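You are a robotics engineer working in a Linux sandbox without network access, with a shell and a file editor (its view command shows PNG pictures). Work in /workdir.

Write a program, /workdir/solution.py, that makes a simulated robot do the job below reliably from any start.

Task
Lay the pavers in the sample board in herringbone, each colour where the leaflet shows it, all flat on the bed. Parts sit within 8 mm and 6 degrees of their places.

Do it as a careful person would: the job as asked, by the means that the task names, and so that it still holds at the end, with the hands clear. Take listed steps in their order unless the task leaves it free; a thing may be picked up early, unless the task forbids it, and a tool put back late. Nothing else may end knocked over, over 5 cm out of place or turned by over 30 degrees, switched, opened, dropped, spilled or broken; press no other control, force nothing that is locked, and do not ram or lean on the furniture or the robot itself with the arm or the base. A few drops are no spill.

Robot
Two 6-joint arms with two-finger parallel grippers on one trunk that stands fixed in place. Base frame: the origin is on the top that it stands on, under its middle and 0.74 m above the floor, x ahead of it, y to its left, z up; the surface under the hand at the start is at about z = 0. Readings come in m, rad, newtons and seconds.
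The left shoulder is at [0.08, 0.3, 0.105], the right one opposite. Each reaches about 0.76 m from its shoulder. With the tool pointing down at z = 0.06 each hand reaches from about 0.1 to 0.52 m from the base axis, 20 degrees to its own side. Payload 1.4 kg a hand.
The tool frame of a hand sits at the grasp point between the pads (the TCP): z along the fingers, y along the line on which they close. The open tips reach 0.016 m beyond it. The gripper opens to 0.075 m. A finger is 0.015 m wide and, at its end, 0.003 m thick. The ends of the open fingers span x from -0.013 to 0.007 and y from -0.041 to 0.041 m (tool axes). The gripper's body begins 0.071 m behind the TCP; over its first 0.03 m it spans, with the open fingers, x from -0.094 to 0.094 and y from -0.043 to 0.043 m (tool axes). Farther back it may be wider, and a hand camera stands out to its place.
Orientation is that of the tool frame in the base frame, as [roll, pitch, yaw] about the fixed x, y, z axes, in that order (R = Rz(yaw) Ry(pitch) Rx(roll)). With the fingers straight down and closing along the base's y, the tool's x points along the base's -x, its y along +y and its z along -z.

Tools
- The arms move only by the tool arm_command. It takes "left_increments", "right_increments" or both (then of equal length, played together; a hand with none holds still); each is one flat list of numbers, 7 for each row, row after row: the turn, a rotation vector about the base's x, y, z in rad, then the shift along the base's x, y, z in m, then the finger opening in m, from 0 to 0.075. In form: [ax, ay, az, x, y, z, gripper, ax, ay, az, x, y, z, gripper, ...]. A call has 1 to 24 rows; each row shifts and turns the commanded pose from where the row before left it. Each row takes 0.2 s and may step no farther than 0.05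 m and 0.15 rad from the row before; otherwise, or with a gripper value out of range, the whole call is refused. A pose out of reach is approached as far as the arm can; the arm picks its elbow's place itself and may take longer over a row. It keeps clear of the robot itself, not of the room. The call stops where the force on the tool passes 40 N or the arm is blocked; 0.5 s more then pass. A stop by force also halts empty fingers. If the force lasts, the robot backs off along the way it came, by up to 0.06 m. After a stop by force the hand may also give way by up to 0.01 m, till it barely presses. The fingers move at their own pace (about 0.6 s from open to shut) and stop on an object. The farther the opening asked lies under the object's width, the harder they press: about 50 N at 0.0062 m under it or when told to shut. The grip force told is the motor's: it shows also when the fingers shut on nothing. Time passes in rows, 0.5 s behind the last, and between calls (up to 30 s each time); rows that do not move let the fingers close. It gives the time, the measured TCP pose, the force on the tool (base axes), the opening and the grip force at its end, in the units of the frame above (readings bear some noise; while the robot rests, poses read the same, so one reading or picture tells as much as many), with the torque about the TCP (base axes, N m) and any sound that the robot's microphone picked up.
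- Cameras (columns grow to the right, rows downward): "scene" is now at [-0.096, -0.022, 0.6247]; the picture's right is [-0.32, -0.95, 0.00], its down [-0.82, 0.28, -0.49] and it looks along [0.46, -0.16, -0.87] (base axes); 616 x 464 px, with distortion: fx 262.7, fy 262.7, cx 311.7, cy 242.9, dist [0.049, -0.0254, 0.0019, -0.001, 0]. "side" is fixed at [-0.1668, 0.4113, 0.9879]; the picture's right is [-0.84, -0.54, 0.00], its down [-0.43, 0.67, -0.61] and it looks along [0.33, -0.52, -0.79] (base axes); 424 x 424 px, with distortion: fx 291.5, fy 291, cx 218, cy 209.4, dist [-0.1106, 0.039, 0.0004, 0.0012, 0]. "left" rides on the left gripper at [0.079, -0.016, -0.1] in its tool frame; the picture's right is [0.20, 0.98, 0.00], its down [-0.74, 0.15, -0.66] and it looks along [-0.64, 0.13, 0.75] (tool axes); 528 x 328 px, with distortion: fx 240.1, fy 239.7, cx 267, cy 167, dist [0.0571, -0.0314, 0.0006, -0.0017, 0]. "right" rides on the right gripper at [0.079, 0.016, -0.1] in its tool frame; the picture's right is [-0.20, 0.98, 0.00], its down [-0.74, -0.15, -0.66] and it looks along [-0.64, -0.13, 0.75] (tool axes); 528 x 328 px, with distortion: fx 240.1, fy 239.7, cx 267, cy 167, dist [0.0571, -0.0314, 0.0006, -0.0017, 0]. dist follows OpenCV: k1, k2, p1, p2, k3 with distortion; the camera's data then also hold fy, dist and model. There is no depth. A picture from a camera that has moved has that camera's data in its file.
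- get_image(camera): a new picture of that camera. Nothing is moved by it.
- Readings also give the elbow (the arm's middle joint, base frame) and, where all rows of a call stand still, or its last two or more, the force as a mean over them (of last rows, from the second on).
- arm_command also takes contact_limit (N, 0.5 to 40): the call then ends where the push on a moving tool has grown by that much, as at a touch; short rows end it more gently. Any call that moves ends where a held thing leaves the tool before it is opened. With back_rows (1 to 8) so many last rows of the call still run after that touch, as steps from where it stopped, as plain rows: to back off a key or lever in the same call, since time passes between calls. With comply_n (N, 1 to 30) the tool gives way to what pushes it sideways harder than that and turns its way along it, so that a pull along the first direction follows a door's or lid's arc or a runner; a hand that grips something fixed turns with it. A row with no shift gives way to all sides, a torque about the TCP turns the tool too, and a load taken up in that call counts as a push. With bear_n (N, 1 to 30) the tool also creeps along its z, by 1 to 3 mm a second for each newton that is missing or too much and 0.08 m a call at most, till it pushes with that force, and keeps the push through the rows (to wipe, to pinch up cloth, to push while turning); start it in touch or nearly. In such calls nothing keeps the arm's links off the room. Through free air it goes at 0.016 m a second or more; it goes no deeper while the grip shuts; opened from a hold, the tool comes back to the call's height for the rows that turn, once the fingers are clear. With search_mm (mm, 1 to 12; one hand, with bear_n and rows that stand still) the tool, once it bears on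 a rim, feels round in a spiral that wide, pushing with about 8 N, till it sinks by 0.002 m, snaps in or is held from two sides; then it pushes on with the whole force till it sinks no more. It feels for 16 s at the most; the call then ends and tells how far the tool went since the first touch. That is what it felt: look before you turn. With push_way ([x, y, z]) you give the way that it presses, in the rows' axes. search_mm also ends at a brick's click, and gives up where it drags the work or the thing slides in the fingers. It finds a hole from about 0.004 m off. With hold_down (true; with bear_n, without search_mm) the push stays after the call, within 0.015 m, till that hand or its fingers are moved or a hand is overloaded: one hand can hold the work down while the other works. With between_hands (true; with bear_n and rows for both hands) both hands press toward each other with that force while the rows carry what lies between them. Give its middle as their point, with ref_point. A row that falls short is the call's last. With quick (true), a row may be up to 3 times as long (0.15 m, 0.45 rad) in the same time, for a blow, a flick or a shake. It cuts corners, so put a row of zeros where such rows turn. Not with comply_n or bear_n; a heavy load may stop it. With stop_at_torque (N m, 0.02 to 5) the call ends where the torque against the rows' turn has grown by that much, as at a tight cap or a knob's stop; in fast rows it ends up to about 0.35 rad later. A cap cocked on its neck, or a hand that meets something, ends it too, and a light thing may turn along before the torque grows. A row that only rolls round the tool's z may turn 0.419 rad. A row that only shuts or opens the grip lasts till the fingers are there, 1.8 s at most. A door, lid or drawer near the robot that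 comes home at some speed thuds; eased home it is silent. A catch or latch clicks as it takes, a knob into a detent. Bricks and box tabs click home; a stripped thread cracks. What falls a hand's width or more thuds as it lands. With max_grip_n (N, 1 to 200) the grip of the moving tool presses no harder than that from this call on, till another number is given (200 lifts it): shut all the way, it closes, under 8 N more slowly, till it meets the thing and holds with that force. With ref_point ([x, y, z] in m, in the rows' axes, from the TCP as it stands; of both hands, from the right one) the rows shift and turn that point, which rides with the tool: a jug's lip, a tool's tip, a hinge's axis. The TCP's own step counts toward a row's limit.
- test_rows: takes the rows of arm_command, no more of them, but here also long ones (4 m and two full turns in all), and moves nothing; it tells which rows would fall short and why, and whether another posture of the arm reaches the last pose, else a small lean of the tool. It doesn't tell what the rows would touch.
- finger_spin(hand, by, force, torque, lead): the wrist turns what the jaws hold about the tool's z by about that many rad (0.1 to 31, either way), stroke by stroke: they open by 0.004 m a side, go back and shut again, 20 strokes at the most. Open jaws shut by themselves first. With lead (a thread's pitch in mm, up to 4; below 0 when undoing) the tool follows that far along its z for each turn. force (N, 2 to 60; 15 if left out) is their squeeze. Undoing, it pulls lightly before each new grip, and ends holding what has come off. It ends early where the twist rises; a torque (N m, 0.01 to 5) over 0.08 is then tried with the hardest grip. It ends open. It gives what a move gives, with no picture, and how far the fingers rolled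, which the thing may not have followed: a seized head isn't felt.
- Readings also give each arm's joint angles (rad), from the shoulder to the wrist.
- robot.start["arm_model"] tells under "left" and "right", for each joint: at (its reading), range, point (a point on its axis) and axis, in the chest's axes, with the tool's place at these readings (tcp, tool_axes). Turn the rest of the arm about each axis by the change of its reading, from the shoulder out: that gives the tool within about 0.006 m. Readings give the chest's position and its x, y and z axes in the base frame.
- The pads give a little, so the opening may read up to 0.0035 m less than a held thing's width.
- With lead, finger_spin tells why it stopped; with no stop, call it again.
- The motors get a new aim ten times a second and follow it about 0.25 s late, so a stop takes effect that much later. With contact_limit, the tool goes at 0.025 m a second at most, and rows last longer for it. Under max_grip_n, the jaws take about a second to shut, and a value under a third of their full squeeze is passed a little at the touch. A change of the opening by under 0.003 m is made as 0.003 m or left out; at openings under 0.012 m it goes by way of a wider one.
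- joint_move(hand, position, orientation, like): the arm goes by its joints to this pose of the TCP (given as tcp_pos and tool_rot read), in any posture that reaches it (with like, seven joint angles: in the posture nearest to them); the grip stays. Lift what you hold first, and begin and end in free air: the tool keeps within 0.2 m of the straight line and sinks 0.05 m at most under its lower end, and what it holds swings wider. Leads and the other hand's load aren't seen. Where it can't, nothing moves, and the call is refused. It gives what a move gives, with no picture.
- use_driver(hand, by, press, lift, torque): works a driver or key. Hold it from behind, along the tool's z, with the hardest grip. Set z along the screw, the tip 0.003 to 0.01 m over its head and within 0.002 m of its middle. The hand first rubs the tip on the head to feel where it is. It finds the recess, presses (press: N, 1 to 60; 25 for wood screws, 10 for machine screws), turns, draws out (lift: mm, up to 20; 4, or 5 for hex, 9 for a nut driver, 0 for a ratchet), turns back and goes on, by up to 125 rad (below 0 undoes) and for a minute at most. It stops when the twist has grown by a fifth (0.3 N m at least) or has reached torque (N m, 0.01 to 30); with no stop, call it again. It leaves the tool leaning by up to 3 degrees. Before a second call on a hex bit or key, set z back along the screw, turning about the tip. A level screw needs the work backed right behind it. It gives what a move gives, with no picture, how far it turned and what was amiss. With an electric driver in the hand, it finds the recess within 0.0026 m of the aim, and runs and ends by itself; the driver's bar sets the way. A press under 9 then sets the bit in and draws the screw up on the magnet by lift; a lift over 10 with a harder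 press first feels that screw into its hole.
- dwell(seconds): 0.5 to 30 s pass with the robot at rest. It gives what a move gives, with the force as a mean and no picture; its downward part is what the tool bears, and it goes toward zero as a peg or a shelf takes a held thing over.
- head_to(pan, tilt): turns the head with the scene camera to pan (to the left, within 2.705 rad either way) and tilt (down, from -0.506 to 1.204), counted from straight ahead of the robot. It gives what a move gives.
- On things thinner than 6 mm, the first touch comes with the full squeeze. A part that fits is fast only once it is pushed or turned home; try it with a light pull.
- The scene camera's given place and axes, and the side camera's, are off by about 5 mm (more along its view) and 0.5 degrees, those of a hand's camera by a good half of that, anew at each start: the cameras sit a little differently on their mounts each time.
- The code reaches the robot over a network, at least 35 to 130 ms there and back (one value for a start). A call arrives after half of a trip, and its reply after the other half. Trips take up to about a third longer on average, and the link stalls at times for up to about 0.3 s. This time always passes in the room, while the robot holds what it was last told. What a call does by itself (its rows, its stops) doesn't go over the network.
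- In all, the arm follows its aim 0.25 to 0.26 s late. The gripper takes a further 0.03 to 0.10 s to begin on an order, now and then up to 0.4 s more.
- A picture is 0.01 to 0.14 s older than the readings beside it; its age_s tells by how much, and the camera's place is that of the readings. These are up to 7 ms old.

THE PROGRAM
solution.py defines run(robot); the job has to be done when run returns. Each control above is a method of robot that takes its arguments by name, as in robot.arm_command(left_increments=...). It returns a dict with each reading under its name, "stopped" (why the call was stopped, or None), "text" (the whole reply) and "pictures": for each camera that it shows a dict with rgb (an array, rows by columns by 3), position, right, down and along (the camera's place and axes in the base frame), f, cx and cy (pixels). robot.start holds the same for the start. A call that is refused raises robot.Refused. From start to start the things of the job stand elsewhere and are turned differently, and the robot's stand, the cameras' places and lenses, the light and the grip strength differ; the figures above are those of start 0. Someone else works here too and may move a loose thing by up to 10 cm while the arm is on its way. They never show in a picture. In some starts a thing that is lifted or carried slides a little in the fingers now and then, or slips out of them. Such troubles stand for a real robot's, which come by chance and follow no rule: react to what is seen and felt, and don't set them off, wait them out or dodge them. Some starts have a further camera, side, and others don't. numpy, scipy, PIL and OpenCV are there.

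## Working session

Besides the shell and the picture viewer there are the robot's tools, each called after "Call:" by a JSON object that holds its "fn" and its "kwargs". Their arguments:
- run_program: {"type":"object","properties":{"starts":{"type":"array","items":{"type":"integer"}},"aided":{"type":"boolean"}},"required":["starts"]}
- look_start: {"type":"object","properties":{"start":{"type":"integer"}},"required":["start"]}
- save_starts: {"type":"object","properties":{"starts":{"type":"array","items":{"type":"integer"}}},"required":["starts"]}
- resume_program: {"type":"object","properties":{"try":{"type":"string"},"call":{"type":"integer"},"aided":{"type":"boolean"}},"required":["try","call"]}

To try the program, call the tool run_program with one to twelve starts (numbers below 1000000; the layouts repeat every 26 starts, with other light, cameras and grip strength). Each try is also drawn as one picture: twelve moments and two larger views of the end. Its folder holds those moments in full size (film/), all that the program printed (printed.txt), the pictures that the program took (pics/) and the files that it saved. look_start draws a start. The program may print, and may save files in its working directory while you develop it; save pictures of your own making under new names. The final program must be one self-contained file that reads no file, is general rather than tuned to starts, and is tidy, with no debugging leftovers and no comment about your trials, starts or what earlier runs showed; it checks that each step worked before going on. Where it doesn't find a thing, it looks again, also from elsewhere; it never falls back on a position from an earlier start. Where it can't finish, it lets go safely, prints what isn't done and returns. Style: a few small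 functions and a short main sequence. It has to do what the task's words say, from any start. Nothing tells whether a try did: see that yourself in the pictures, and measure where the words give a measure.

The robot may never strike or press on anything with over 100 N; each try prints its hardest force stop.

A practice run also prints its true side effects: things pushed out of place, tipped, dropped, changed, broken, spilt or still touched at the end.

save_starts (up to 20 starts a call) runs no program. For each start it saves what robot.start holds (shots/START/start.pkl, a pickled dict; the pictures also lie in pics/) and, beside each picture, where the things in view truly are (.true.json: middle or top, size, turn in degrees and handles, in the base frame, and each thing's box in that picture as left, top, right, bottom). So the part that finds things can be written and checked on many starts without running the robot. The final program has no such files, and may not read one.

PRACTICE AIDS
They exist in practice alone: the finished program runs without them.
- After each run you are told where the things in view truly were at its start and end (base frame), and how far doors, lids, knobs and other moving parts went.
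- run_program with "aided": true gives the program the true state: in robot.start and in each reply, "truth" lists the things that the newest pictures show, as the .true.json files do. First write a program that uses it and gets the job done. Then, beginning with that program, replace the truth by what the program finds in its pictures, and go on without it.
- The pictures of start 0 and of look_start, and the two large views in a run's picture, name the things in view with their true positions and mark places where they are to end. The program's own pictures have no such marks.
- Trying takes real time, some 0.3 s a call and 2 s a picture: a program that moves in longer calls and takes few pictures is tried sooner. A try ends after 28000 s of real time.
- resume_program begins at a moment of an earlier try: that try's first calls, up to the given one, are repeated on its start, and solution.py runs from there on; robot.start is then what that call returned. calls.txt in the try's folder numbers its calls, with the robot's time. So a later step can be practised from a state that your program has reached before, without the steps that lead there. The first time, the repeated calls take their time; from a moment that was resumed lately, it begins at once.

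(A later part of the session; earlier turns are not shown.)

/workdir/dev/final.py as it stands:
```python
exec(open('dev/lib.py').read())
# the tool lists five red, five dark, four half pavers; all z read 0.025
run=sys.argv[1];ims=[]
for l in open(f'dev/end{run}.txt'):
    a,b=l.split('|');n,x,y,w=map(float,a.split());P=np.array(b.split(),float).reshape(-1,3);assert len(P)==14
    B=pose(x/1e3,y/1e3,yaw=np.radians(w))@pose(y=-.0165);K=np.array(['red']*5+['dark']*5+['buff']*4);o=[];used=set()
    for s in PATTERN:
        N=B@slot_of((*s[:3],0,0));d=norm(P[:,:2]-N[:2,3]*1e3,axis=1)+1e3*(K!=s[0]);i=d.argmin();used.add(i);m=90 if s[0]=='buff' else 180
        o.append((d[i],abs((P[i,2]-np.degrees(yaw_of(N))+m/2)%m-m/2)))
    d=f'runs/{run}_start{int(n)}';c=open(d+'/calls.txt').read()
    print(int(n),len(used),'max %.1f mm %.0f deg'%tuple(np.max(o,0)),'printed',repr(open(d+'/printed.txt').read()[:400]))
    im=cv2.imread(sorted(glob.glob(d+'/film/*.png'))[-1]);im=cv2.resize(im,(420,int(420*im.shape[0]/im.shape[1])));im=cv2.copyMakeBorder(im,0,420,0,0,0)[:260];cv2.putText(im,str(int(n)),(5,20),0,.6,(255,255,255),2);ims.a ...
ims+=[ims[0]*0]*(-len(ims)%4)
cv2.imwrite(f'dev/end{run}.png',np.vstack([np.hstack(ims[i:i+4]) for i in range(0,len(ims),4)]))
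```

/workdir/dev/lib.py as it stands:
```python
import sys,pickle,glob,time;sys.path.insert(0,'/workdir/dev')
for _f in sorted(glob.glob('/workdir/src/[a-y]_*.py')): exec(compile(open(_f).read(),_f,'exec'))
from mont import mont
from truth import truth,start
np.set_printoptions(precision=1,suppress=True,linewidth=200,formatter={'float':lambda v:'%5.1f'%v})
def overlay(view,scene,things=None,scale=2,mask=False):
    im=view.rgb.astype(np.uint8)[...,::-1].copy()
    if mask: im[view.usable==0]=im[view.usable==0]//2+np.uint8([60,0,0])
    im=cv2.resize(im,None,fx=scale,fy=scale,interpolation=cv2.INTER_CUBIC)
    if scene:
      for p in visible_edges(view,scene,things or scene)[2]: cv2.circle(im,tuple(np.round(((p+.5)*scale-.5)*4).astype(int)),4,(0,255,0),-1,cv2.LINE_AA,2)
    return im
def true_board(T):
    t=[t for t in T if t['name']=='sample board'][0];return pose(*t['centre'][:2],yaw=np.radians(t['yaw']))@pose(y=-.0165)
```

View /workdir/dev/zoom.png

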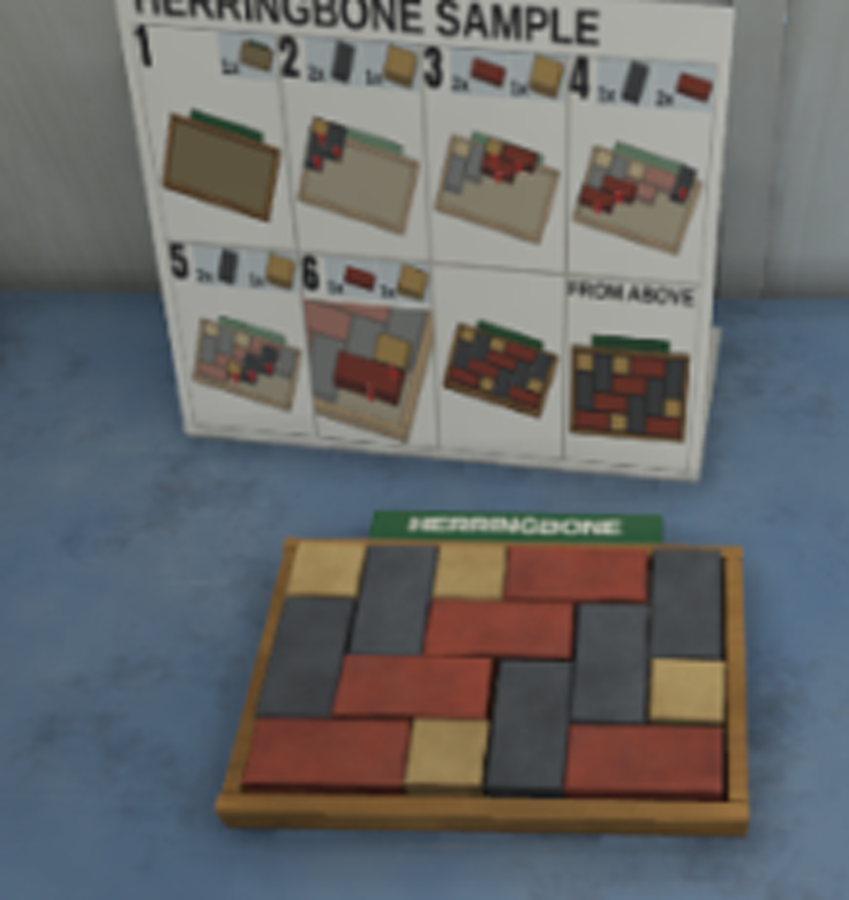

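Call:
{"fn": "run_program", "kwargs": {"starts": [416,417,418,419,420,421,422,423,424,425,426,427]}}

```text
start 416: the program ran to its end; ended at 1175 s after 912 calls; force stops 0; side effects: none; picture: runs/032_start416/film.png
truly, at the start (base frame, m): sample board middle [0.332, -0.264, 0.013], turned -89.0 degrees; clay paver middle [0.109, 0.116, 0.013], turned -75.0 degrees; clay paver middle [0.292, -0.546, 0.013], turned -3.0 degrees; clay paver middle [0.363, 0.022, 0.013], turned 29.0 degrees; clay paver middle [0.455, -0.494, 0.013], turned -8.0 degrees; clay paver middle [0.045, -0.122, 0.013], turned -117.0 degrees; clay paver middle [0.018, -0.523, 0.013], turned 82.0 degrees; clay paver middle [0.561, 0.102, 0.013], turned 111.0 degrees; clay paver middle [0.303, -0.634, 0.013], turned -22.0 degrees; clay paver middle [0.505, 0.216, 0.013], turned 162.0 degrees; clay paver middle [0.533, -0.602, 0.013], turned 177.0 degrees; half paver middle [0.141, -0.199, 0.013], turned 62.0 degrees; half paver middle [0.4, -0.772, 0.013], turned -75.0 degrees; half paver middle [0.231, 0.066, 0.013], turned 87.0 degrees; half paver middle [0.504, -0.691, 0.013], turned 14.0 degrees; box of joint sand middle [0.668, 0.31, 0.085], turned -81.0 degrees
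truly, at the end (base frame, m): sample board middle [0.332, -0.264, 0.013], turned -89.0 degrees; clay paver middle [0.292, -0.213, 0.025], turned -89.0 degrees; clay paver middle [0.395, -0.313, 0.025], turned -89.0 degrees; clay paver middle [0.344, -0.263, 0.025], turned -90.0 degrees; clay paver middle [0.236, -0.164, 0.025], turned 91.0 degrees; clay paver middle [0.24, -0.367, 0.025], turned 91.0 degrees; clay paver middle [0.312, -0.135, 0.025], turned -179.0 degrees; clay paver middle [0.32, -0.341, 0.025], turned 2.0 degrees; clay paver middle [0.368, -0.186, 0.025], turned 1.0 degrees; clay paver middle [0.369, -0.392, 0.025], turned 3.0 degrees; clay paver middle [0.265, -0.29, 0.025], turned -179.0 degrees; half paver middle [0.394, -0.236, 0.025], turned 1.0 degrees; half paver middle [0.238, -0.24, 0.025], turned 1.0 degrees; half paver middle [0.389, -0.134, 0.025], turned 91.0 degrees; half paver middle [0.291, -0.393, 0.025], turned 1.0 degrees

start 417: the program ran to its end; ended at 1219 s after 864 calls; force stops 0; side effects: none; picture: runs/032_start417/film.png
truly, at the start (base frame, m): sample board middle [0.368, -0.247, 0.013], turned 177.0 degrees; clay paver middle [0.377, 0.121, 0.013], turned -22.0 degrees; clay paver middle [0.346, -0.541, 0.013], turned -164.0 degrees; clay paver middle [0.492, -0.025, 0.013], turned 95.0 degrees; clay paver middle [0.457, -0.439, 0.013], turned -3.0 degrees; clay paver middle [0.207, 0.259, 0.013], turned -107.0 degrees; clay paver middle [0.131, -0.552, 0.013], turned 0.0 degrees; clay paver middle [0.114, -0.01, 0.013], turned 76.0 degrees; clay paver middle [0.261, -0.673, 0.013], turned -30.0 degrees; clay paver middle [0.365, 0.347, 0.013], turned 151.0 degrees; clay paver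 middle [0.577, -0.532, 0.013], turned -26.0 degrees; half paver middle [0.308, -0.018, 0.013], turned -156.0 degrees; half paver middle [0.243, -0.45, 0.013], turned -50.0 degrees; half paver middle [0.517, 0.25, 0.013], turned -83.0 degrees; half paver middle [0.51, -0.707, 0.013], turned 11.0 degrees; box of joint sand middle [0.718, 0.36, 0.085], turned -81.0 degrees
truly, at the end (base frame, m): sample board middle [0.368, -0.247, 0.013], turned 177.0 degrees; clay paver middle [0.419, -0.209, 0.025], turned -3.0 degrees; clay paver middle [0.312, -0.305, 0.025], turned 178.0 degrees; clay paver middle [0.474, -0.159, 0.025], turned -2.0 degrees; clay paver middle [0.37, -0.257, 0.025], turned -3.0 degrees; clay paver middle [0.27, -0.148, 0.025], turned -3.0 degrees; clay paver middle [0.496, -0.238, 0.025], turned -91.0 degrees; clay paver middle [0.291, -0.228, 0.025], turned -93.0 degrees; clay paver middle [0.445, -0.287, 0.025], turned 88.0 degrees; clay paver middle [0.237, -0.275, 0.025], turned 87.0 degrees; clay paver middle [0.345, -0.179, 0.025], turned 87.0 degrees; half paver middle [0.388, -0.309, 0.025], turned 88.0 degrees; half paver middle [0.495, -0.316, 0.025], turned -93.0 degrees; half paver middle [0.396, -0.155, 0.025], turned 87.0 degrees; half paver middle [0.24, -0.199, 0.025], turned 87.0 degrees

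start 418: the program ran to its end; ended at 1318 s after 975 calls; force stops 0; side effects: none; picture: runs/032_start418/film.png
truly, at the start (base frame, m): sample board middle [0.408, -0.313, 0.013], turned -91.0 degrees; clay paver middle [0.14, 0.026, 0.013], turned -93.0 degrees; clay paver middle [0.327, -0.779, 0.013], turned 70.0 degrees; clay paver middle [0.311, 0.153, 0.013], turned -138.0 degrees; clay paver middle [0.529, -0.542, 0.013], turned 17.0 degrees; clay paver middle [0.518, 0.039, 0.013], turned -29.0 degrees; clay paver middle [0.301, -0.597, 0.013], turned 64.0 degrees; clay paver middle [0.308, 0.035, 0.013], turned -30.0 degrees; clay paver middle [0.194, -0.362, 0.013], turned -70.0 degrees; clay paver middle [0.49, -0.076, 0.013], turned 2.0 degrees; clay paver middle [0.566, -0.689, 0.013], turned 49.0 degrees; half paver middle [0.101, -0.164, 0.013], turned -104.0 degrees; half paver middle [0.423, -0.612, 0.013], turned -60.0 degrees; half paver middle [0.548, 0.133, 0.013], turned 2.0 degrees; half paver middle [0.118, -0.686, 0.013], turned 86.0 degrees; box of joint sand middle [0.718, 0.26, 0.085], turned -81.0 degrees
truly, at the end (base frame, m): sample board middle [0.408, -0.313, 0.013], turned -91.0 degrees; clay paver middle [0.469, -0.366, 0.025], turned -91.0 degrees; clay paver middle [0.312, -0.414, 0.025], turned 88.0 degrees; clay paver middle [0.419, -0.315, 0.025], turned -91.0 degrees; clay paver middle [0.316, -0.209, 0.025], turned 88.0 degrees; clay paver middle [0.366, -0.262, 0.025], turned 89.0 degrees; clay paver middle [0.394, -0.187, 0.025], turned 178.0 degrees; clay paver middle [0.443, -0.239, 0.025], turned -1.0 degrees; clay paver middle [0.393, -0.391, 0.025], turned -1.0 degrees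; clay paver middle [0.442, -0.442, 0.025], turned -1.0 degrees; clay paver middle [0.341, -0.338, 0.025], turned 179.0 degrees; half paver middle [0.362, -0.442, 0.025], turned -92.0 degrees; half paver middle [0.47, -0.29, 0.025], turned -1.0 degrees; half paver middle [0.315, -0.286, 0.025], turned 88.0 degrees; half paver middle [0.473, -0.185, 0.025], turned -2.0 degrees
A red paver has slipped out of the fingers; looking for it.
A red paver has slipped out of the fingers; looking for it.

start 419: the program ran to its end; ended at 1046 s after 816 calls; force stops 0; side effects: none; picture: runs/032_start419/film.png
truly, at the start (base frame, m): sample board middle [0.377, 0.016, 0.013], turned 179.0 degrees; clay paver middle [0.263, 0.256, 0.013], turned 164.0 degrees; clay paver middle [0.338, -0.261, 0.013], turned 106.0 degrees; clay paver middle [0.307, 0.512, 0.013], turned 59.0 degrees; clay paver middle [0.457, -0.222, 0.013], turned 24.0 degrees; clay paver middle [0.596, 0.304, 0.013], turned -151.0 degrees; clay paver middle [0.196, -0.426, 0.013], turned 180.0 degrees; clay paver middle [0.253, 0.372, 0.013], turned -15.0 degrees; clay paver middle [0.345, -0.469, 0.013], turned -134.0 degrees; clay paver middle [0.442, 0.297, 0.013], turned 32.0 degrees; clay paver middle [0.589, -0.341, 0.013], turned -179.0 degrees; half paver middle [0.076, 0.114, 0.013], turned 123.0 degrees; half paver middle [0.219, -0.339, 0.013], turned 39.0 degrees; half paver middle [0.433, 0.471, 0.013], turned 73.0 degrees; half paver middle [0.525, -0.43, 0.013], turned 151.0 degrees; leaflet middle [0.689, 0.01, 0.133], turned -88.0 degrees
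truly, at the end (base frame, m): sample board middle [0.377, 0.016, 0.013], turned 179.0 degrees; clay paver middle [0.484, 0.107, 0.025], turned 178.0 degrees; clay paver middle [0.326, -0.044, 0.025], turned -2.0 degrees; clay paver middle [0.428, 0.054, 0.025], turned -2.0 degrees; clay paver middle [0.378, 0.006, 0.025], turned -2.0 degrees; clay paver middle [0.276, 0.112, 0.025], turned 178.0 degrees; clay paver middle [0.301, 0.033, 0.025], turned -91.0 degrees; clay paver middle [0.505, 0.03, 0.025], turned 88.0 degrees; clay paver middle [0.453, -0.023, 0.025], turned -92.0 degrees; clay paver middle [0.246, -0.018, 0.025], turned -92.0 degrees; clay paver middle [0.352, 0.085, 0.025], turned -91.0 degrees; half paver middle [0.251, 0.058, 0.025], turned -2.0 degrees; half paver middle [0.506, -0.047, 0.025], turned -1.0 degrees; half paver middle [0.403, 0.109, 0.025], turned -91.0 degrees; half paver middle [0.402, -0.047, 0.025], turned 178.0 degrees
A red paver has slipped out of the fingers; looking for it.

start 420: the program ran to its end; ended at 1139 s after 928 calls; force stops 0; side effects: none; picture: runs/032_start420/film.png
truly, at the start (base frame, m): sample board middle [0.402, 0.18, 0.013], turned 91.0 degrees; clay paver middle [0.26, 0.469, 0.013], turned 9.0 degrees; clay paver middle [0.572, -0.277, 0.013], turned 179.0 degrees; clay paver middle [0.34, 0.652, 0.013], turned -31.0 degrees; clay paver middle [0.405, -0.044, 0.013], turned 1.0 degrees; clay paver middle [0.212, 0.629, 0.013], turned 81.0 degrees; clay paver middle [0.166, 0.186, 0.013], turned 173.0 degrees; clay paver middle [0.437, 0.523, 0.013], turned 17.0 degrees; clay paver middle [0.328, -0.226, 0.013], turned 14.0 degrees; clay paver middle [0.444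, 0.429, 0.013], turned -5.0 degrees; clay paver middle [0.549, -0.166, 0.013], turned -12.0 degrees; half paver middle [0.212, 0.349, 0.013], turned 37.0 degrees; half paver middle [0.058, 0.133, 0.013], turned -138.0 degrees; half paver middle [0.552, 0.513, 0.013], turned -13.0 degrees; half paver middle [0.099, 0.03, 0.013], turned -174.0 degrees; leaflet middle [0.672, 0.142, 0.133], turned -95.0 degrees
truly, at the end (base frame, m): sample board middle [0.402, 0.18, 0.013], turned 91.0 degrees; clay paver middle [0.339, 0.231, 0.025], turned 92.0 degrees; clay paver middle [0.493, 0.284, 0.025], turned 91.0 degrees; clay paver middle [0.444, 0.127, 0.025], turned -89.0 degrees; clay paver middle [0.496, 0.081, 0.025], turned -89.0 degrees; clay paver middle [0.392, 0.18, 0.025], turned -89.0 degrees; clay paver middle [0.363, 0.309, 0.025], turned -178.0 degrees; clay paver middle [0.42, 0.051, 0.025], turned 1.0 degrees; clay paver middle [0.415, 0.258, 0.025], turned 1.0 degrees; clay paver middle [0.367, 0.104, 0.025], turned 1.0 degrees; clay paver middle [0.467, 0.208, 0.025], turned -179.0 degrees; half paver middle [0.343, 0.049, 0.025], turned 0.0 degrees; half paver middle [0.496, 0.157, 0.025], turned 1.0 degrees; half paver middle [0.441, 0.311, 0.025], turned 91.0 degrees; half paver middle [0.34, 0.155, 0.025], turned 91.0 degrees
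A red paver has slipped out of the fingers; looking for it.
A dark paver has slipped out of the fingers; looking for it.

start 421: the program ran to its end; ended at 1293 s after 963 calls; force stops 0; side effects: none; picture: runs/032_start421/film.png
truly, at the start (base frame, m): sample board middle [0.31, -0.292, 0.013], turned 7.0 degrees; clay paver middle [0.299, -0.059, 0.013], turned -4.0 degrees; clay paver middle [0.328, -0.628, 0.013], turned 1.0 degrees; clay paver middle [0.356, 0.163, 0.013], turned -178.0 degrees; clay paver middle [0.461, -0.555, 0.013], turned -15.0 degrees; clay paver middle [0.607, 0.002, 0.013], turned 39.0 degrees; clay paver middle [0.114, -0.523, 0.013], turned 8.0 degrees; clay paver middle [0.398, 0.066, 0.013], turned 2.0 degrees; clay paver middle [0.31, -0.528, 0.013], turned 166.0 degrees; clay paver middle [0.446, -0.036, 0.013], turned -135.0 degrees; clay paver middle [0.331, -0.757, 0.013], turned 55.0 degrees; half paver middle [0.077, -0.132, 0.013], turned -4.0 degrees; half paver middle [0.214, -0.523, 0.013], turned 0.0 degrees; half paver middle [0.586, 0.142, 0.013], turned -128.0 degrees; half paver middle [0.51, -0.732, 0.013], turned 165.0 degrees; leaflet middle [0.652, -0.385, 0.133], turned -91.0 degrees
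truly, at the end (base frame, m): sample board middle [0.31, -0.292, 0.013], turned 7.0 degrees; clay paver middle [0.35, -0.225, 0.025], turned 7.0 degrees; clay paver middle [0.306, -0.281, 0.025], turned 6.0 degrees; clay paver middle [0.262, -0.339, 0.025], turned -174.0 degrees; clay paver middle [0.219, -0.396, 0.025], turned 6.0 degrees; clay paver middle [0.422, -0.371, 0.025], turned 7.0 degrees; clay paver middle [0.183, -0.321, 0.025], turned -83.0 degrees; clay paver middle [0.388, -0.298, 0.025], turned 97.0 degrees; clay paver middle [0.228, -0.267, 0.025], turned -84.0 degrees; clay paver middle [0.434, -0.243, 0.025], turned -83.0 degrees; clay paver middle [0.343, -0.354, 0.025], turned 97.0 degrees; half paver middle [0.275, -0.234, 0.025], turned 6.0 degrees; half paver middle [0.174, -0.245, 0.025], turned -83.0 degrees; half paver middle [0.294, -0.387, 0.025], turned -84.0 degrees; half paver middle [0.441, -0.318, 0.025], turned -83.0 degrees

start 422: the program ran to its end; ended at 1038 s after 775 calls; force stops 0; side effects: none; picture: runs/032_start422/film.png
truly, at the start (base frame, m): sample board middle [0.26, 0.013, 0.013], turned -88.0 degrees; clay paver middle [0.491, -0.071, 0.013], turned 18.0 degrees; clay paver middle [0.327, -0.375, 0.013], turned 62.0 degrees; clay paver middle [0.508, 0.403, 0.013], turned 134.0 degrees; clay paver middle [0.46, -0.189, 0.013], turned 94.0 degrees; clay paver middle [0.583, 0.283, 0.013], turned 170.0 degrees; clay paver middle [0.319, -0.248, 0.013], turned -17.0 degrees; clay paver middle [0.176, 0.279, 0.013], turned 118.0 degrees; clay paver middle [0.198, -0.373, 0.013], turned -156.0 degrees; clay paver middle [0.506, 0.094, 0.013], turned 159.0 degrees; clay paver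 middle [0.55, -0.341, 0.013], turned 101.0 degrees; half paver middle [0.343, 0.348, 0.013], turned -162.0 degrees; half paver middle [0.371, -0.478, 0.013], turned -89.0 degrees; half paver middle [0.43, 0.529, 0.013], turned -76.0 degrees; half paver middle [0.617, -0.471, 0.013], turned 119.0 degrees; leaflet middle [0.687, -0.032, 0.133], turned -89.0 degrees
truly, at the end (base frame, m): sample board middle [0.26, 0.013, 0.013], turned -88.0 degrees; clay paver middle [0.163, 0.11, 0.025], turned 92.0 degrees; clay paver middle [0.324, -0.037, 0.025], turned 92.0 degrees; clay paver middle [0.215, 0.065, 0.025], turned 92.0 degrees; clay paver middle [0.271, 0.013, 0.025], turned -88.0 degrees; clay paver middle [0.17, -0.093, 0.025], turned 91.0 degrees; clay paver middle [0.294, 0.09, 0.025], turned 3.0 degrees; clay paver middle [0.196, -0.016, 0.025], turned 2.0 degrees; clay paver middle [0.301, -0.115, 0.025], turned -178.0 degrees; clay paver middle [0.241, 0.142, 0.025], turned -177.0 degrees; clay paver middle [0.249, -0.065, 0.025], turned -179.0 degrees; half paver middle [0.321, 0.04, 0.025], turned 92.0 degrees; half paver middle [0.166, 0.033, 0.025], turned -88.0 degrees; half paver middle [0.319, 0.145, 0.025], turned -88.0 degrees; half paver middle [0.221, -0.118, 0.025], turned -178.0 degrees

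start 423: the program ran to its end; ended at 1256 s after 947 calls; force stops 0; side effects: none; picture: runs/032_start423/film.png
truly, at the start (base frame, m): sample board middle [0.398, 0.099, 0.013], turned 86.0 degrees; clay paver middle [0.174, 0.072, 0.013], turned -20.0 degrees; clay paver middle [0.166, -0.333, 0.013], turned 78.0 degrees; clay paver middle [0.195, 0.457, 0.013], turned -100.0 degrees; clay paver middle [0.548, -0.337, 0.013], turned 25.0 degrees; clay paver middle [0.592, 0.383, 0.013], turned -39.0 degrees; clay paver middle [0.167, -0.071, 0.013], turned -102.0 degrees; clay paver middle [0.475, 0.375, 0.013], turned -85.0 degrees; clay paver middle [0.309, -0.348, 0.013], turned -21.0 degrees; clay paver middle [0.393, 0.606, 0.013], turned -176.0 degrees; clay paver middle [0.416, -0.223, 0.013], turned 116.0 degrees; half paver middle [0.166, 0.215, 0.013], turned 40.0 degrees; half paver middle [0.263, -0.237, 0.013], turned 150.0 degrees; half paver middle [0.445, 0.486, 0.013], turned 124.0 degrees; half paver middle [0.441, -0.33, 0.013], turned -32.0 degrees
truly, at the end (base frame, m): sample board middle [0.398, 0.099, 0.013], turned 85.0 degrees; clay paver middle [0.34, 0.155, 0.025], turned -95.0 degrees; clay paver middle [0.498, 0.193, 0.025], turned 85.0 degrees; clay paver middle [0.387, 0.098, 0.025], turned 83.0 degrees; clay paver middle [0.434, 0.046, 0.025], turned 85.0 degrees; clay paver middle [0.483, -0.012, 0.025], turned -95.0 degrees; clay paver middle [0.403, -0.032, 0.025], turned 175.0 degrees; clay paver middle [0.371, 0.231, 0.025], turned 175.0 degrees; clay paver middle [0.466, 0.119, 0.025], turned 175.0 degrees; clay paver middle [0.356, 0.025, 0.025], turned 173.0 degrees; clay paver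 middle [0.419, 0.174, 0.025], turned -5.0 degrees; half paver middle [0.489, 0.065, 0.025], turned 86.0 degrees; half paver middle [0.325, -0.026, 0.025], turned 85.0 degrees; half paver middle [0.334, 0.079, 0.025], turned -96.0 degrees; half paver middle [0.447, 0.225, 0.025], turned -5.0 degrees

start 424: the program ran to its end; ended at 1222 s after 930 calls; force stops 0; side effects: none; picture: runs/032_start424/film.png
truly, at the start (base frame, m): sample board middle [0.395, -0.192, 0.013], turned -92.0 degrees; clay paver middle [0.208, 0.238, 0.013], turned 45.0 degrees; clay paver middle [0.156, -0.494, 0.013], turned 33.0 degrees; clay paver middle [0.312, 0.048, 0.013], turned 9.0 degrees; clay paver middle [0.474, -0.433, 0.013], turned -3.0 degrees; clay paver middle [0.604, 0.133, 0.013], turned 141.0 degrees; clay paver middle [0.291, -0.488, 0.013], turned 14.0 degrees; clay paver middle [0.338, 0.139, 0.013], turned 1.0 degrees; clay paver middle [0.14, -0.657, 0.013], turned -61.0 degrees; clay paver middle [0.473, 0.072, 0.013], turned 8.0 degrees; clay paver middle [0.56, -0.558, 0.013], turned 50.0 degrees; half paver middle [0.106, 0.022, 0.013], turned 20.0 degrees; half paver middle [0.214, -0.386, 0.013], turned -6.0 degrees; half paver middle [0.346, 0.273, 0.013], turned -120.0 degrees; half paver middle [0.348, -0.669, 0.013], turned -157.0 degrees; leaflet middle [0.659, -0.242, 0.133], turned -88.0 degrees
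truly, at the end (base frame, m): sample board middle [0.395, -0.192, 0.013], turned -92.0 degrees; clay paver middle [0.304, -0.084, 0.025], turned -92.0 degrees; clay paver middle [0.456, -0.243, 0.025], turned -92.0 degrees; clay paver middle [0.406, -0.19, 0.025], turned -92.0 degrees; clay paver middle [0.356, -0.136, 0.025], turned 89.0 degrees; clay paver middle [0.298, -0.289, 0.025], turned -91.0 degrees; clay paver middle [0.381, -0.061, 0.025], turned -2.0 degrees; clay paver middle [0.428, -0.323, 0.025], turned -2.0 degrees; clay paver middle [0.433, -0.114, 0.025], turned -2.0 degrees; clay paver middle [0.375, -0.265, 0.025], turned 179.0 degrees; clay paver middle [0.326, -0.213, 0.025], turned 178.0 degrees; half paver middle [0.302, -0.161, 0.025], turned 88.0 degrees; half paver middle [0.46, -0.063, 0.025], turned 88.0 degrees; half paver middle [0.35, -0.316, 0.025], turned 86.0 degrees; half paver middle [0.459, -0.167, 0.025], turned 88.0 degrees

start 425: the program ran to its end; ended at 1262 s after 880 calls; force stops 0; side effects: none; picture: runs/032_start425/film.png
truly, at the start (base frame, m): sample board middle [0.33, -0.156, 0.013], turned -88.0 degrees; clay paver middle [0.126, -0.015, 0.013], turned -110.0 degrees; clay paver middle [0.095, -0.486, 0.013], turned 100.0 degrees; clay paver middle [0.269, 0.229, 0.013], turned -143.0 degrees; clay paver middle [0.431, -0.467, 0.013], turned 2.0 degrees; clay paver middle [0.591, 0.096, 0.013], turned 70.0 degrees; clay paver middle [0.3, -0.414, 0.013], turned -115.0 degrees; clay paver middle [0.236, 0.102, 0.013], turned 0.0 degrees; clay paver middle [0.221, -0.623, 0.013], turned -43.0 degrees; clay paver middle [0.417, 0.274, 0.013], turned -150.0 degrees; clay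 paver middle [0.577, -0.57, 0.013], turned 77.0 degrees; half paver middle [0.136, 0.116, 0.013], turned 18.0 degrees; half paver middle [0.068, -0.155, 0.013], turned 102.0 degrees; half paver middle [0.356, 0.119, 0.013], turned -26.0 degrees; half paver middle [0.342, -0.651, 0.013], turned 22.0 degrees; leaflet middle [0.608, -0.252, 0.133], turned -93.0 degrees
truly, at the end (base frame, m): sample board middle [0.33, -0.156, 0.013], turned -88.0 degrees; clay paver middle [0.339, -0.153, 0.025], turned -87.0 degrees; clay paver middle [0.233, -0.059, 0.025], turned -88.0 degrees; clay paver middle [0.286, -0.103, 0.025], turned 92.0 degrees; clay paver middle [0.395, -0.204, 0.025], turned 92.0 degrees; clay paver middle [0.239, -0.262, 0.025], turned 92.0 degrees; clay paver middle [0.361, -0.076, 0.025], turned -178.0 degrees; clay paver middle [0.308, -0.026, 0.025], turned 2.0 degrees; clay paver middle [0.371, -0.284, 0.025], turned 2.0 degrees; clay paver middle [0.317, -0.231, 0.025], turned 3.0 degrees; clay paver middle [0.265, -0.184, 0.025], turned 3.0 degrees; half paver middle [0.387, -0.024, 0.025], turned 1.0 degrees; half paver middle [0.291, -0.283, 0.025], turned 2.0 degrees; half paver middle [0.236, -0.135, 0.025], turned 92.0 degrees; half paver middle [0.391, -0.128, 0.025], turned 93.0 degrees
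A buff paver has slipped out of the fingers; looking for it.

start 426: the program ran to its end; ended at 1475 s after 1090 calls; force stops 0; side effects: none; picture: runs/032_start426/film.png
truly, at the start (base frame, m): sample board middle [0.363, 0.219, 0.013], turned -90.0 degrees; clay paver middle [0.358, 0.451, 0.013], turned -2.0 degrees; clay paver middle [0.358, -0.241, 0.013], turned 174.0 degrees; clay paver middle [0.366, 0.72, 0.013], turned -94.0 degrees; clay paver middle [0.318, -0.052, 0.013], turned -4.0 degrees; clay paver middle [0.674, 0.492, 0.013], turned -47.0 degrees; clay paver middle [0.12, 0.166, 0.013], turned -132.0 degrees; clay paver middle [0.333, 0.558, 0.013], turned 5.0 degrees; clay paver middle [0.195, -0.22, 0.013], turned -175.0 degrees; clay paver middle [0.155, 0.6, 0.013], turned -8.0 degrees; clay paver middle [0.519, -0.094, 0.013], turned -61.0 degrees; half paver middle [0.518, 0.484, 0.013], turned -118.0 degrees; half paver middle [0.173, -0.02, 0.013], turned 33.0 degrees; half paver middle [0.467, 0.625, 0.013], turned 89.0 degrees; half paver middle [0.598, -0.235, 0.013], turned 19.0 degrees
truly, at the end (base frame, m): sample board middle [0.363, 0.219, 0.013], turned -90.0 degrees; clay paver middle [0.424, 0.165, 0.025], turned -90.0 degrees; clay paver middle [0.321, 0.273, 0.025], turned 89.0 degrees; clay paver middle [0.268, 0.323, 0.025], turned 90.0 degrees; clay paver middle [0.371, 0.219, 0.025], turned -91.0 degrees; clay paver middle [0.269, 0.118, 0.025], turned -90.0 degrees; clay paver middle [0.294, 0.194, 0.025], turned 0.0 degrees; clay paver middle [0.344, 0.349, 0.025], turned 0.0 degrees; clay paver middle [0.399, 0.089, 0.025], turned 180.0 degrees; clay paver middle [0.398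, 0.295, 0.025], turned 179.0 degrees; clay paver middle [0.346, 0.144, 0.025], turned -1.0 degrees; half paver middle [0.422, 0.345, 0.025], turned 87.0 degrees; half paver middle [0.424, 0.241, 0.025], turned 90.0 degrees; half paver middle [0.323, 0.093, 0.025], turned -2.0 degrees; half paver middle [0.27, 0.244, 0.025], turned 90.0 degrees
A buff paver has slipped out of the fingers; looking for it.
A buff paver has slipped out of the fingers; looking for it.

start 427: the program ran to its end; ended at 1067 s after 808 calls; force stops 0; side effects: none; picture: runs/032_start427/film.png
truly, at the start (base frame, m): sample board middle [0.386, -0.228, 0.013], turned -88.0 degrees; clay paver middle [0.334, 0.025, 0.013], turned -12.0 degrees; clay paver middle [0.206, -0.479, 0.013], turned -123.0 degrees; clay paver middle [0.21, 0.168, 0.013], turned 132.0 degrees; clay paver middle [0.57, -0.539, 0.013], turned 162.0 degrees; clay paver middle [0.531, 0.165, 0.013], turned -165.0 degrees; clay paver middle [0.322, -0.475, 0.013], turned 0.0 degrees; clay paver middle [0.111, 0.005, 0.013], turned -72.0 degrees; clay paver middle [0.335, -0.638, 0.013], turned -62.0 degrees; clay paver middle [0.469, 0.01, 0.013], turned 7.0 degrees; clay paver middle [0.419, -0.747, 0.013], turned -5.0 degrees; half paver middle [0.179, -0.343, 0.013], turned 52.0 degrees; half paver middle [0.424, -0.508, 0.013], turned 112.0 degrees; half paver middle [0.419, 0.236, 0.013], turned 16.0 degrees; half paver middle [0.186, -0.686, 0.013], turned -78.0 degrees; box of joint sand middle [0.718, 0.31, 0.085], turned -81.0 degrees
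truly, at the end (base frame, m): sample board middle [0.386, -0.228, 0.013], turned -88.0 degrees; clay paver middle [0.398, -0.228, 0.025], turned -88.0 degrees; clay paver middle [0.45, -0.276, 0.025], turned -88.0 degrees; clay paver middle [0.344, -0.179, 0.025], turned 94.0 degrees; clay paver middle [0.295, -0.335, 0.025], turned 92.0 degrees; clay paver middle [0.288, -0.128, 0.025], turned 92.0 degrees; clay paver middle [0.363, -0.101, 0.025], turned 2.0 degrees; clay paver middle [0.427, -0.357, 0.025], turned -178.0 degrees; clay paver middle [0.419, -0.15, 0.025], turned 3.0 degrees; clay paver middle [0.375, -0.306, 0.025], turned -177.0 degrees; clay paver middle [0.318, -0.257, 0.025], turned 2.0 degrees; half paver middle [0.35, -0.359, 0.025], turned 93.0 degrees; half paver middle [0.439, -0.098, 0.025], turned 94.0 degrees; half paver middle [0.291, -0.206, 0.025], turned -87.0 degrees; half paver middle [0.447, -0.2, 0.025], turned 2.0 degrees
A buff paver has slipped out of the fingers; looking for it.
```

```bash
cd /workdir; cat > dev/end032.txt <<'E'
416 332 -264 -89|292 -213 -89 395 -313 -89 344 -263 -90 236 -164 91 240 -367 91 312 -135 -179 320 -341 2 368 -186 1 369 -392 3 265 -290 -179 394 -236 1 238 -240 1 389 -134 91 291 -393 1
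417 368 -247 177|419 -209 -3 312 -305 178 474 -159 -2 370 -257 -3 270 -148 -3 496 -238 -91 291 -228 -93 445 -287 88 237 -275 87 345 -179 87 388 -309 88 495 -316 -93 396 -155 87 240 -199 87
418 408 -313 -91|469 -366 -91 312 -414 88 419 -315 -91 316 -209 88 366 -262 89 394 -187 178 443 -239 -1 393 -391 -1 442 -442 -1 341 -338 179 362 -442 -92 470 -290 -1 315 -286 88 473 -185 -2
419 377 16 179|484 107 178 326 -44 -2 428 54 -2 378 6 -2 276 112 178 301 33 -91 505 30 88 453 -23 -92 246 -18 -92 352 85 -91 251 58 -2 506 -47 -1 403 109 -91 402 -47 178
420 402 180 91|339 231 92 493 284 91 444 127 -89 496 81 -89 392 180 -89 363 309 -178 420 51 1 415 258 1 367 104 1 467 208 -179 343 49 0 496 157 1 441 311 91 340 155 91
421 310 -292 7|350 -225 7 306 -281 6 262 -339 -174 219 -396 6 422 -371 7 183 -321 -83 388 -298 97 228 -267 -84 434 -243 -83 343 -354 97 275 -234 6 174 -245 -83 294 -387 -84 441 -318 -83
422 260 13 -88|163 110 92 324 -37 92 215 65 92 271 13 -88 170 -93 91 294 90 3 196 -16 2 301 -115 -178 241 142 -177 249 -65 -179 321 40 92 166 33 -88 319 145 -88 221 -118 -178
423 398 99 85|340 155 -95 498 193 85 387 98 83 434 46 85 483 -12 -95 403 -32 175 371 231 175 466 119 175 356 25 173 419 174 -5 489 65 86 325 -26 85 334 79 -96 447 225 -5
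424 395 -192 -92|304 -84 -92 456 -243 -92 406 -190 -92 356 -136 89 298 -289 -91 381 -61 -2 428 -323 -2 433 -114 -2 375 -265 179 326 -213 178 302 -161 88 460 -63 88 350 -316 86 459 -167 88
425 330 -156 -88|339 -153 -87 233 -59 -88 286 -103 92 395 -204 92 239 -262 92 361 -76 -178 308 -26 2 371 -284 2 317 -231 3 265 -184 3 387 -24 1 291 -283 2 236 -135 92 391 -128 93
426 363 219 -90|424 165 -90 321 273 89 268 323 90 371 219 -91 269 118 -90 294 194 0 344 349 0 399 89 180 398 295 179 346 144 -1 422 345 87 424 241 90 323 93 -2 270 244 90
427 386 -228 -88|398 -228 -88 450 -276 -88 344 -179 94 295 -335 92 288 -128 92 363 -101 2 427 -357 -178 419 -150 3 375 -306 -177 318 -257 2 350 -359 93 439 -98 94 291 -206 -87 447 -200 2
E
python dev/final.py 032 | cut -c1-60; cat runs/032*/printed.txt | grep -c slipped
```

```text
416 14 max 3.4 mm 2 deg printed ''
417 14 max 3.6 mm 2 deg printed ''
418 14 max 4.3 mm 1 deg printed 'A red paver has slipped out
419 14 max 4.3 mm 1 deg printed 'A red paver has slipped out
420 14 max 4.1 mm 1 deg printed 'A red paver has slipped out
421 14 max 4.1 mm 1 deg printed ''
422 14 max 3.8 mm 1 deg printed ''
423 14 max 4.7 mm 2 deg printed ''
424 14 max 4.9 mm 2 deg printed ''
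425 14 max 4.5 mm 1 deg printed 'A buff paver has slipped ou
426 14 max 4.7 mm 3 deg printed 'A buff paver has slipped ou
427 14 max 4.4 mm 2 deg printed 'A buff paver has slipped ou
9
```

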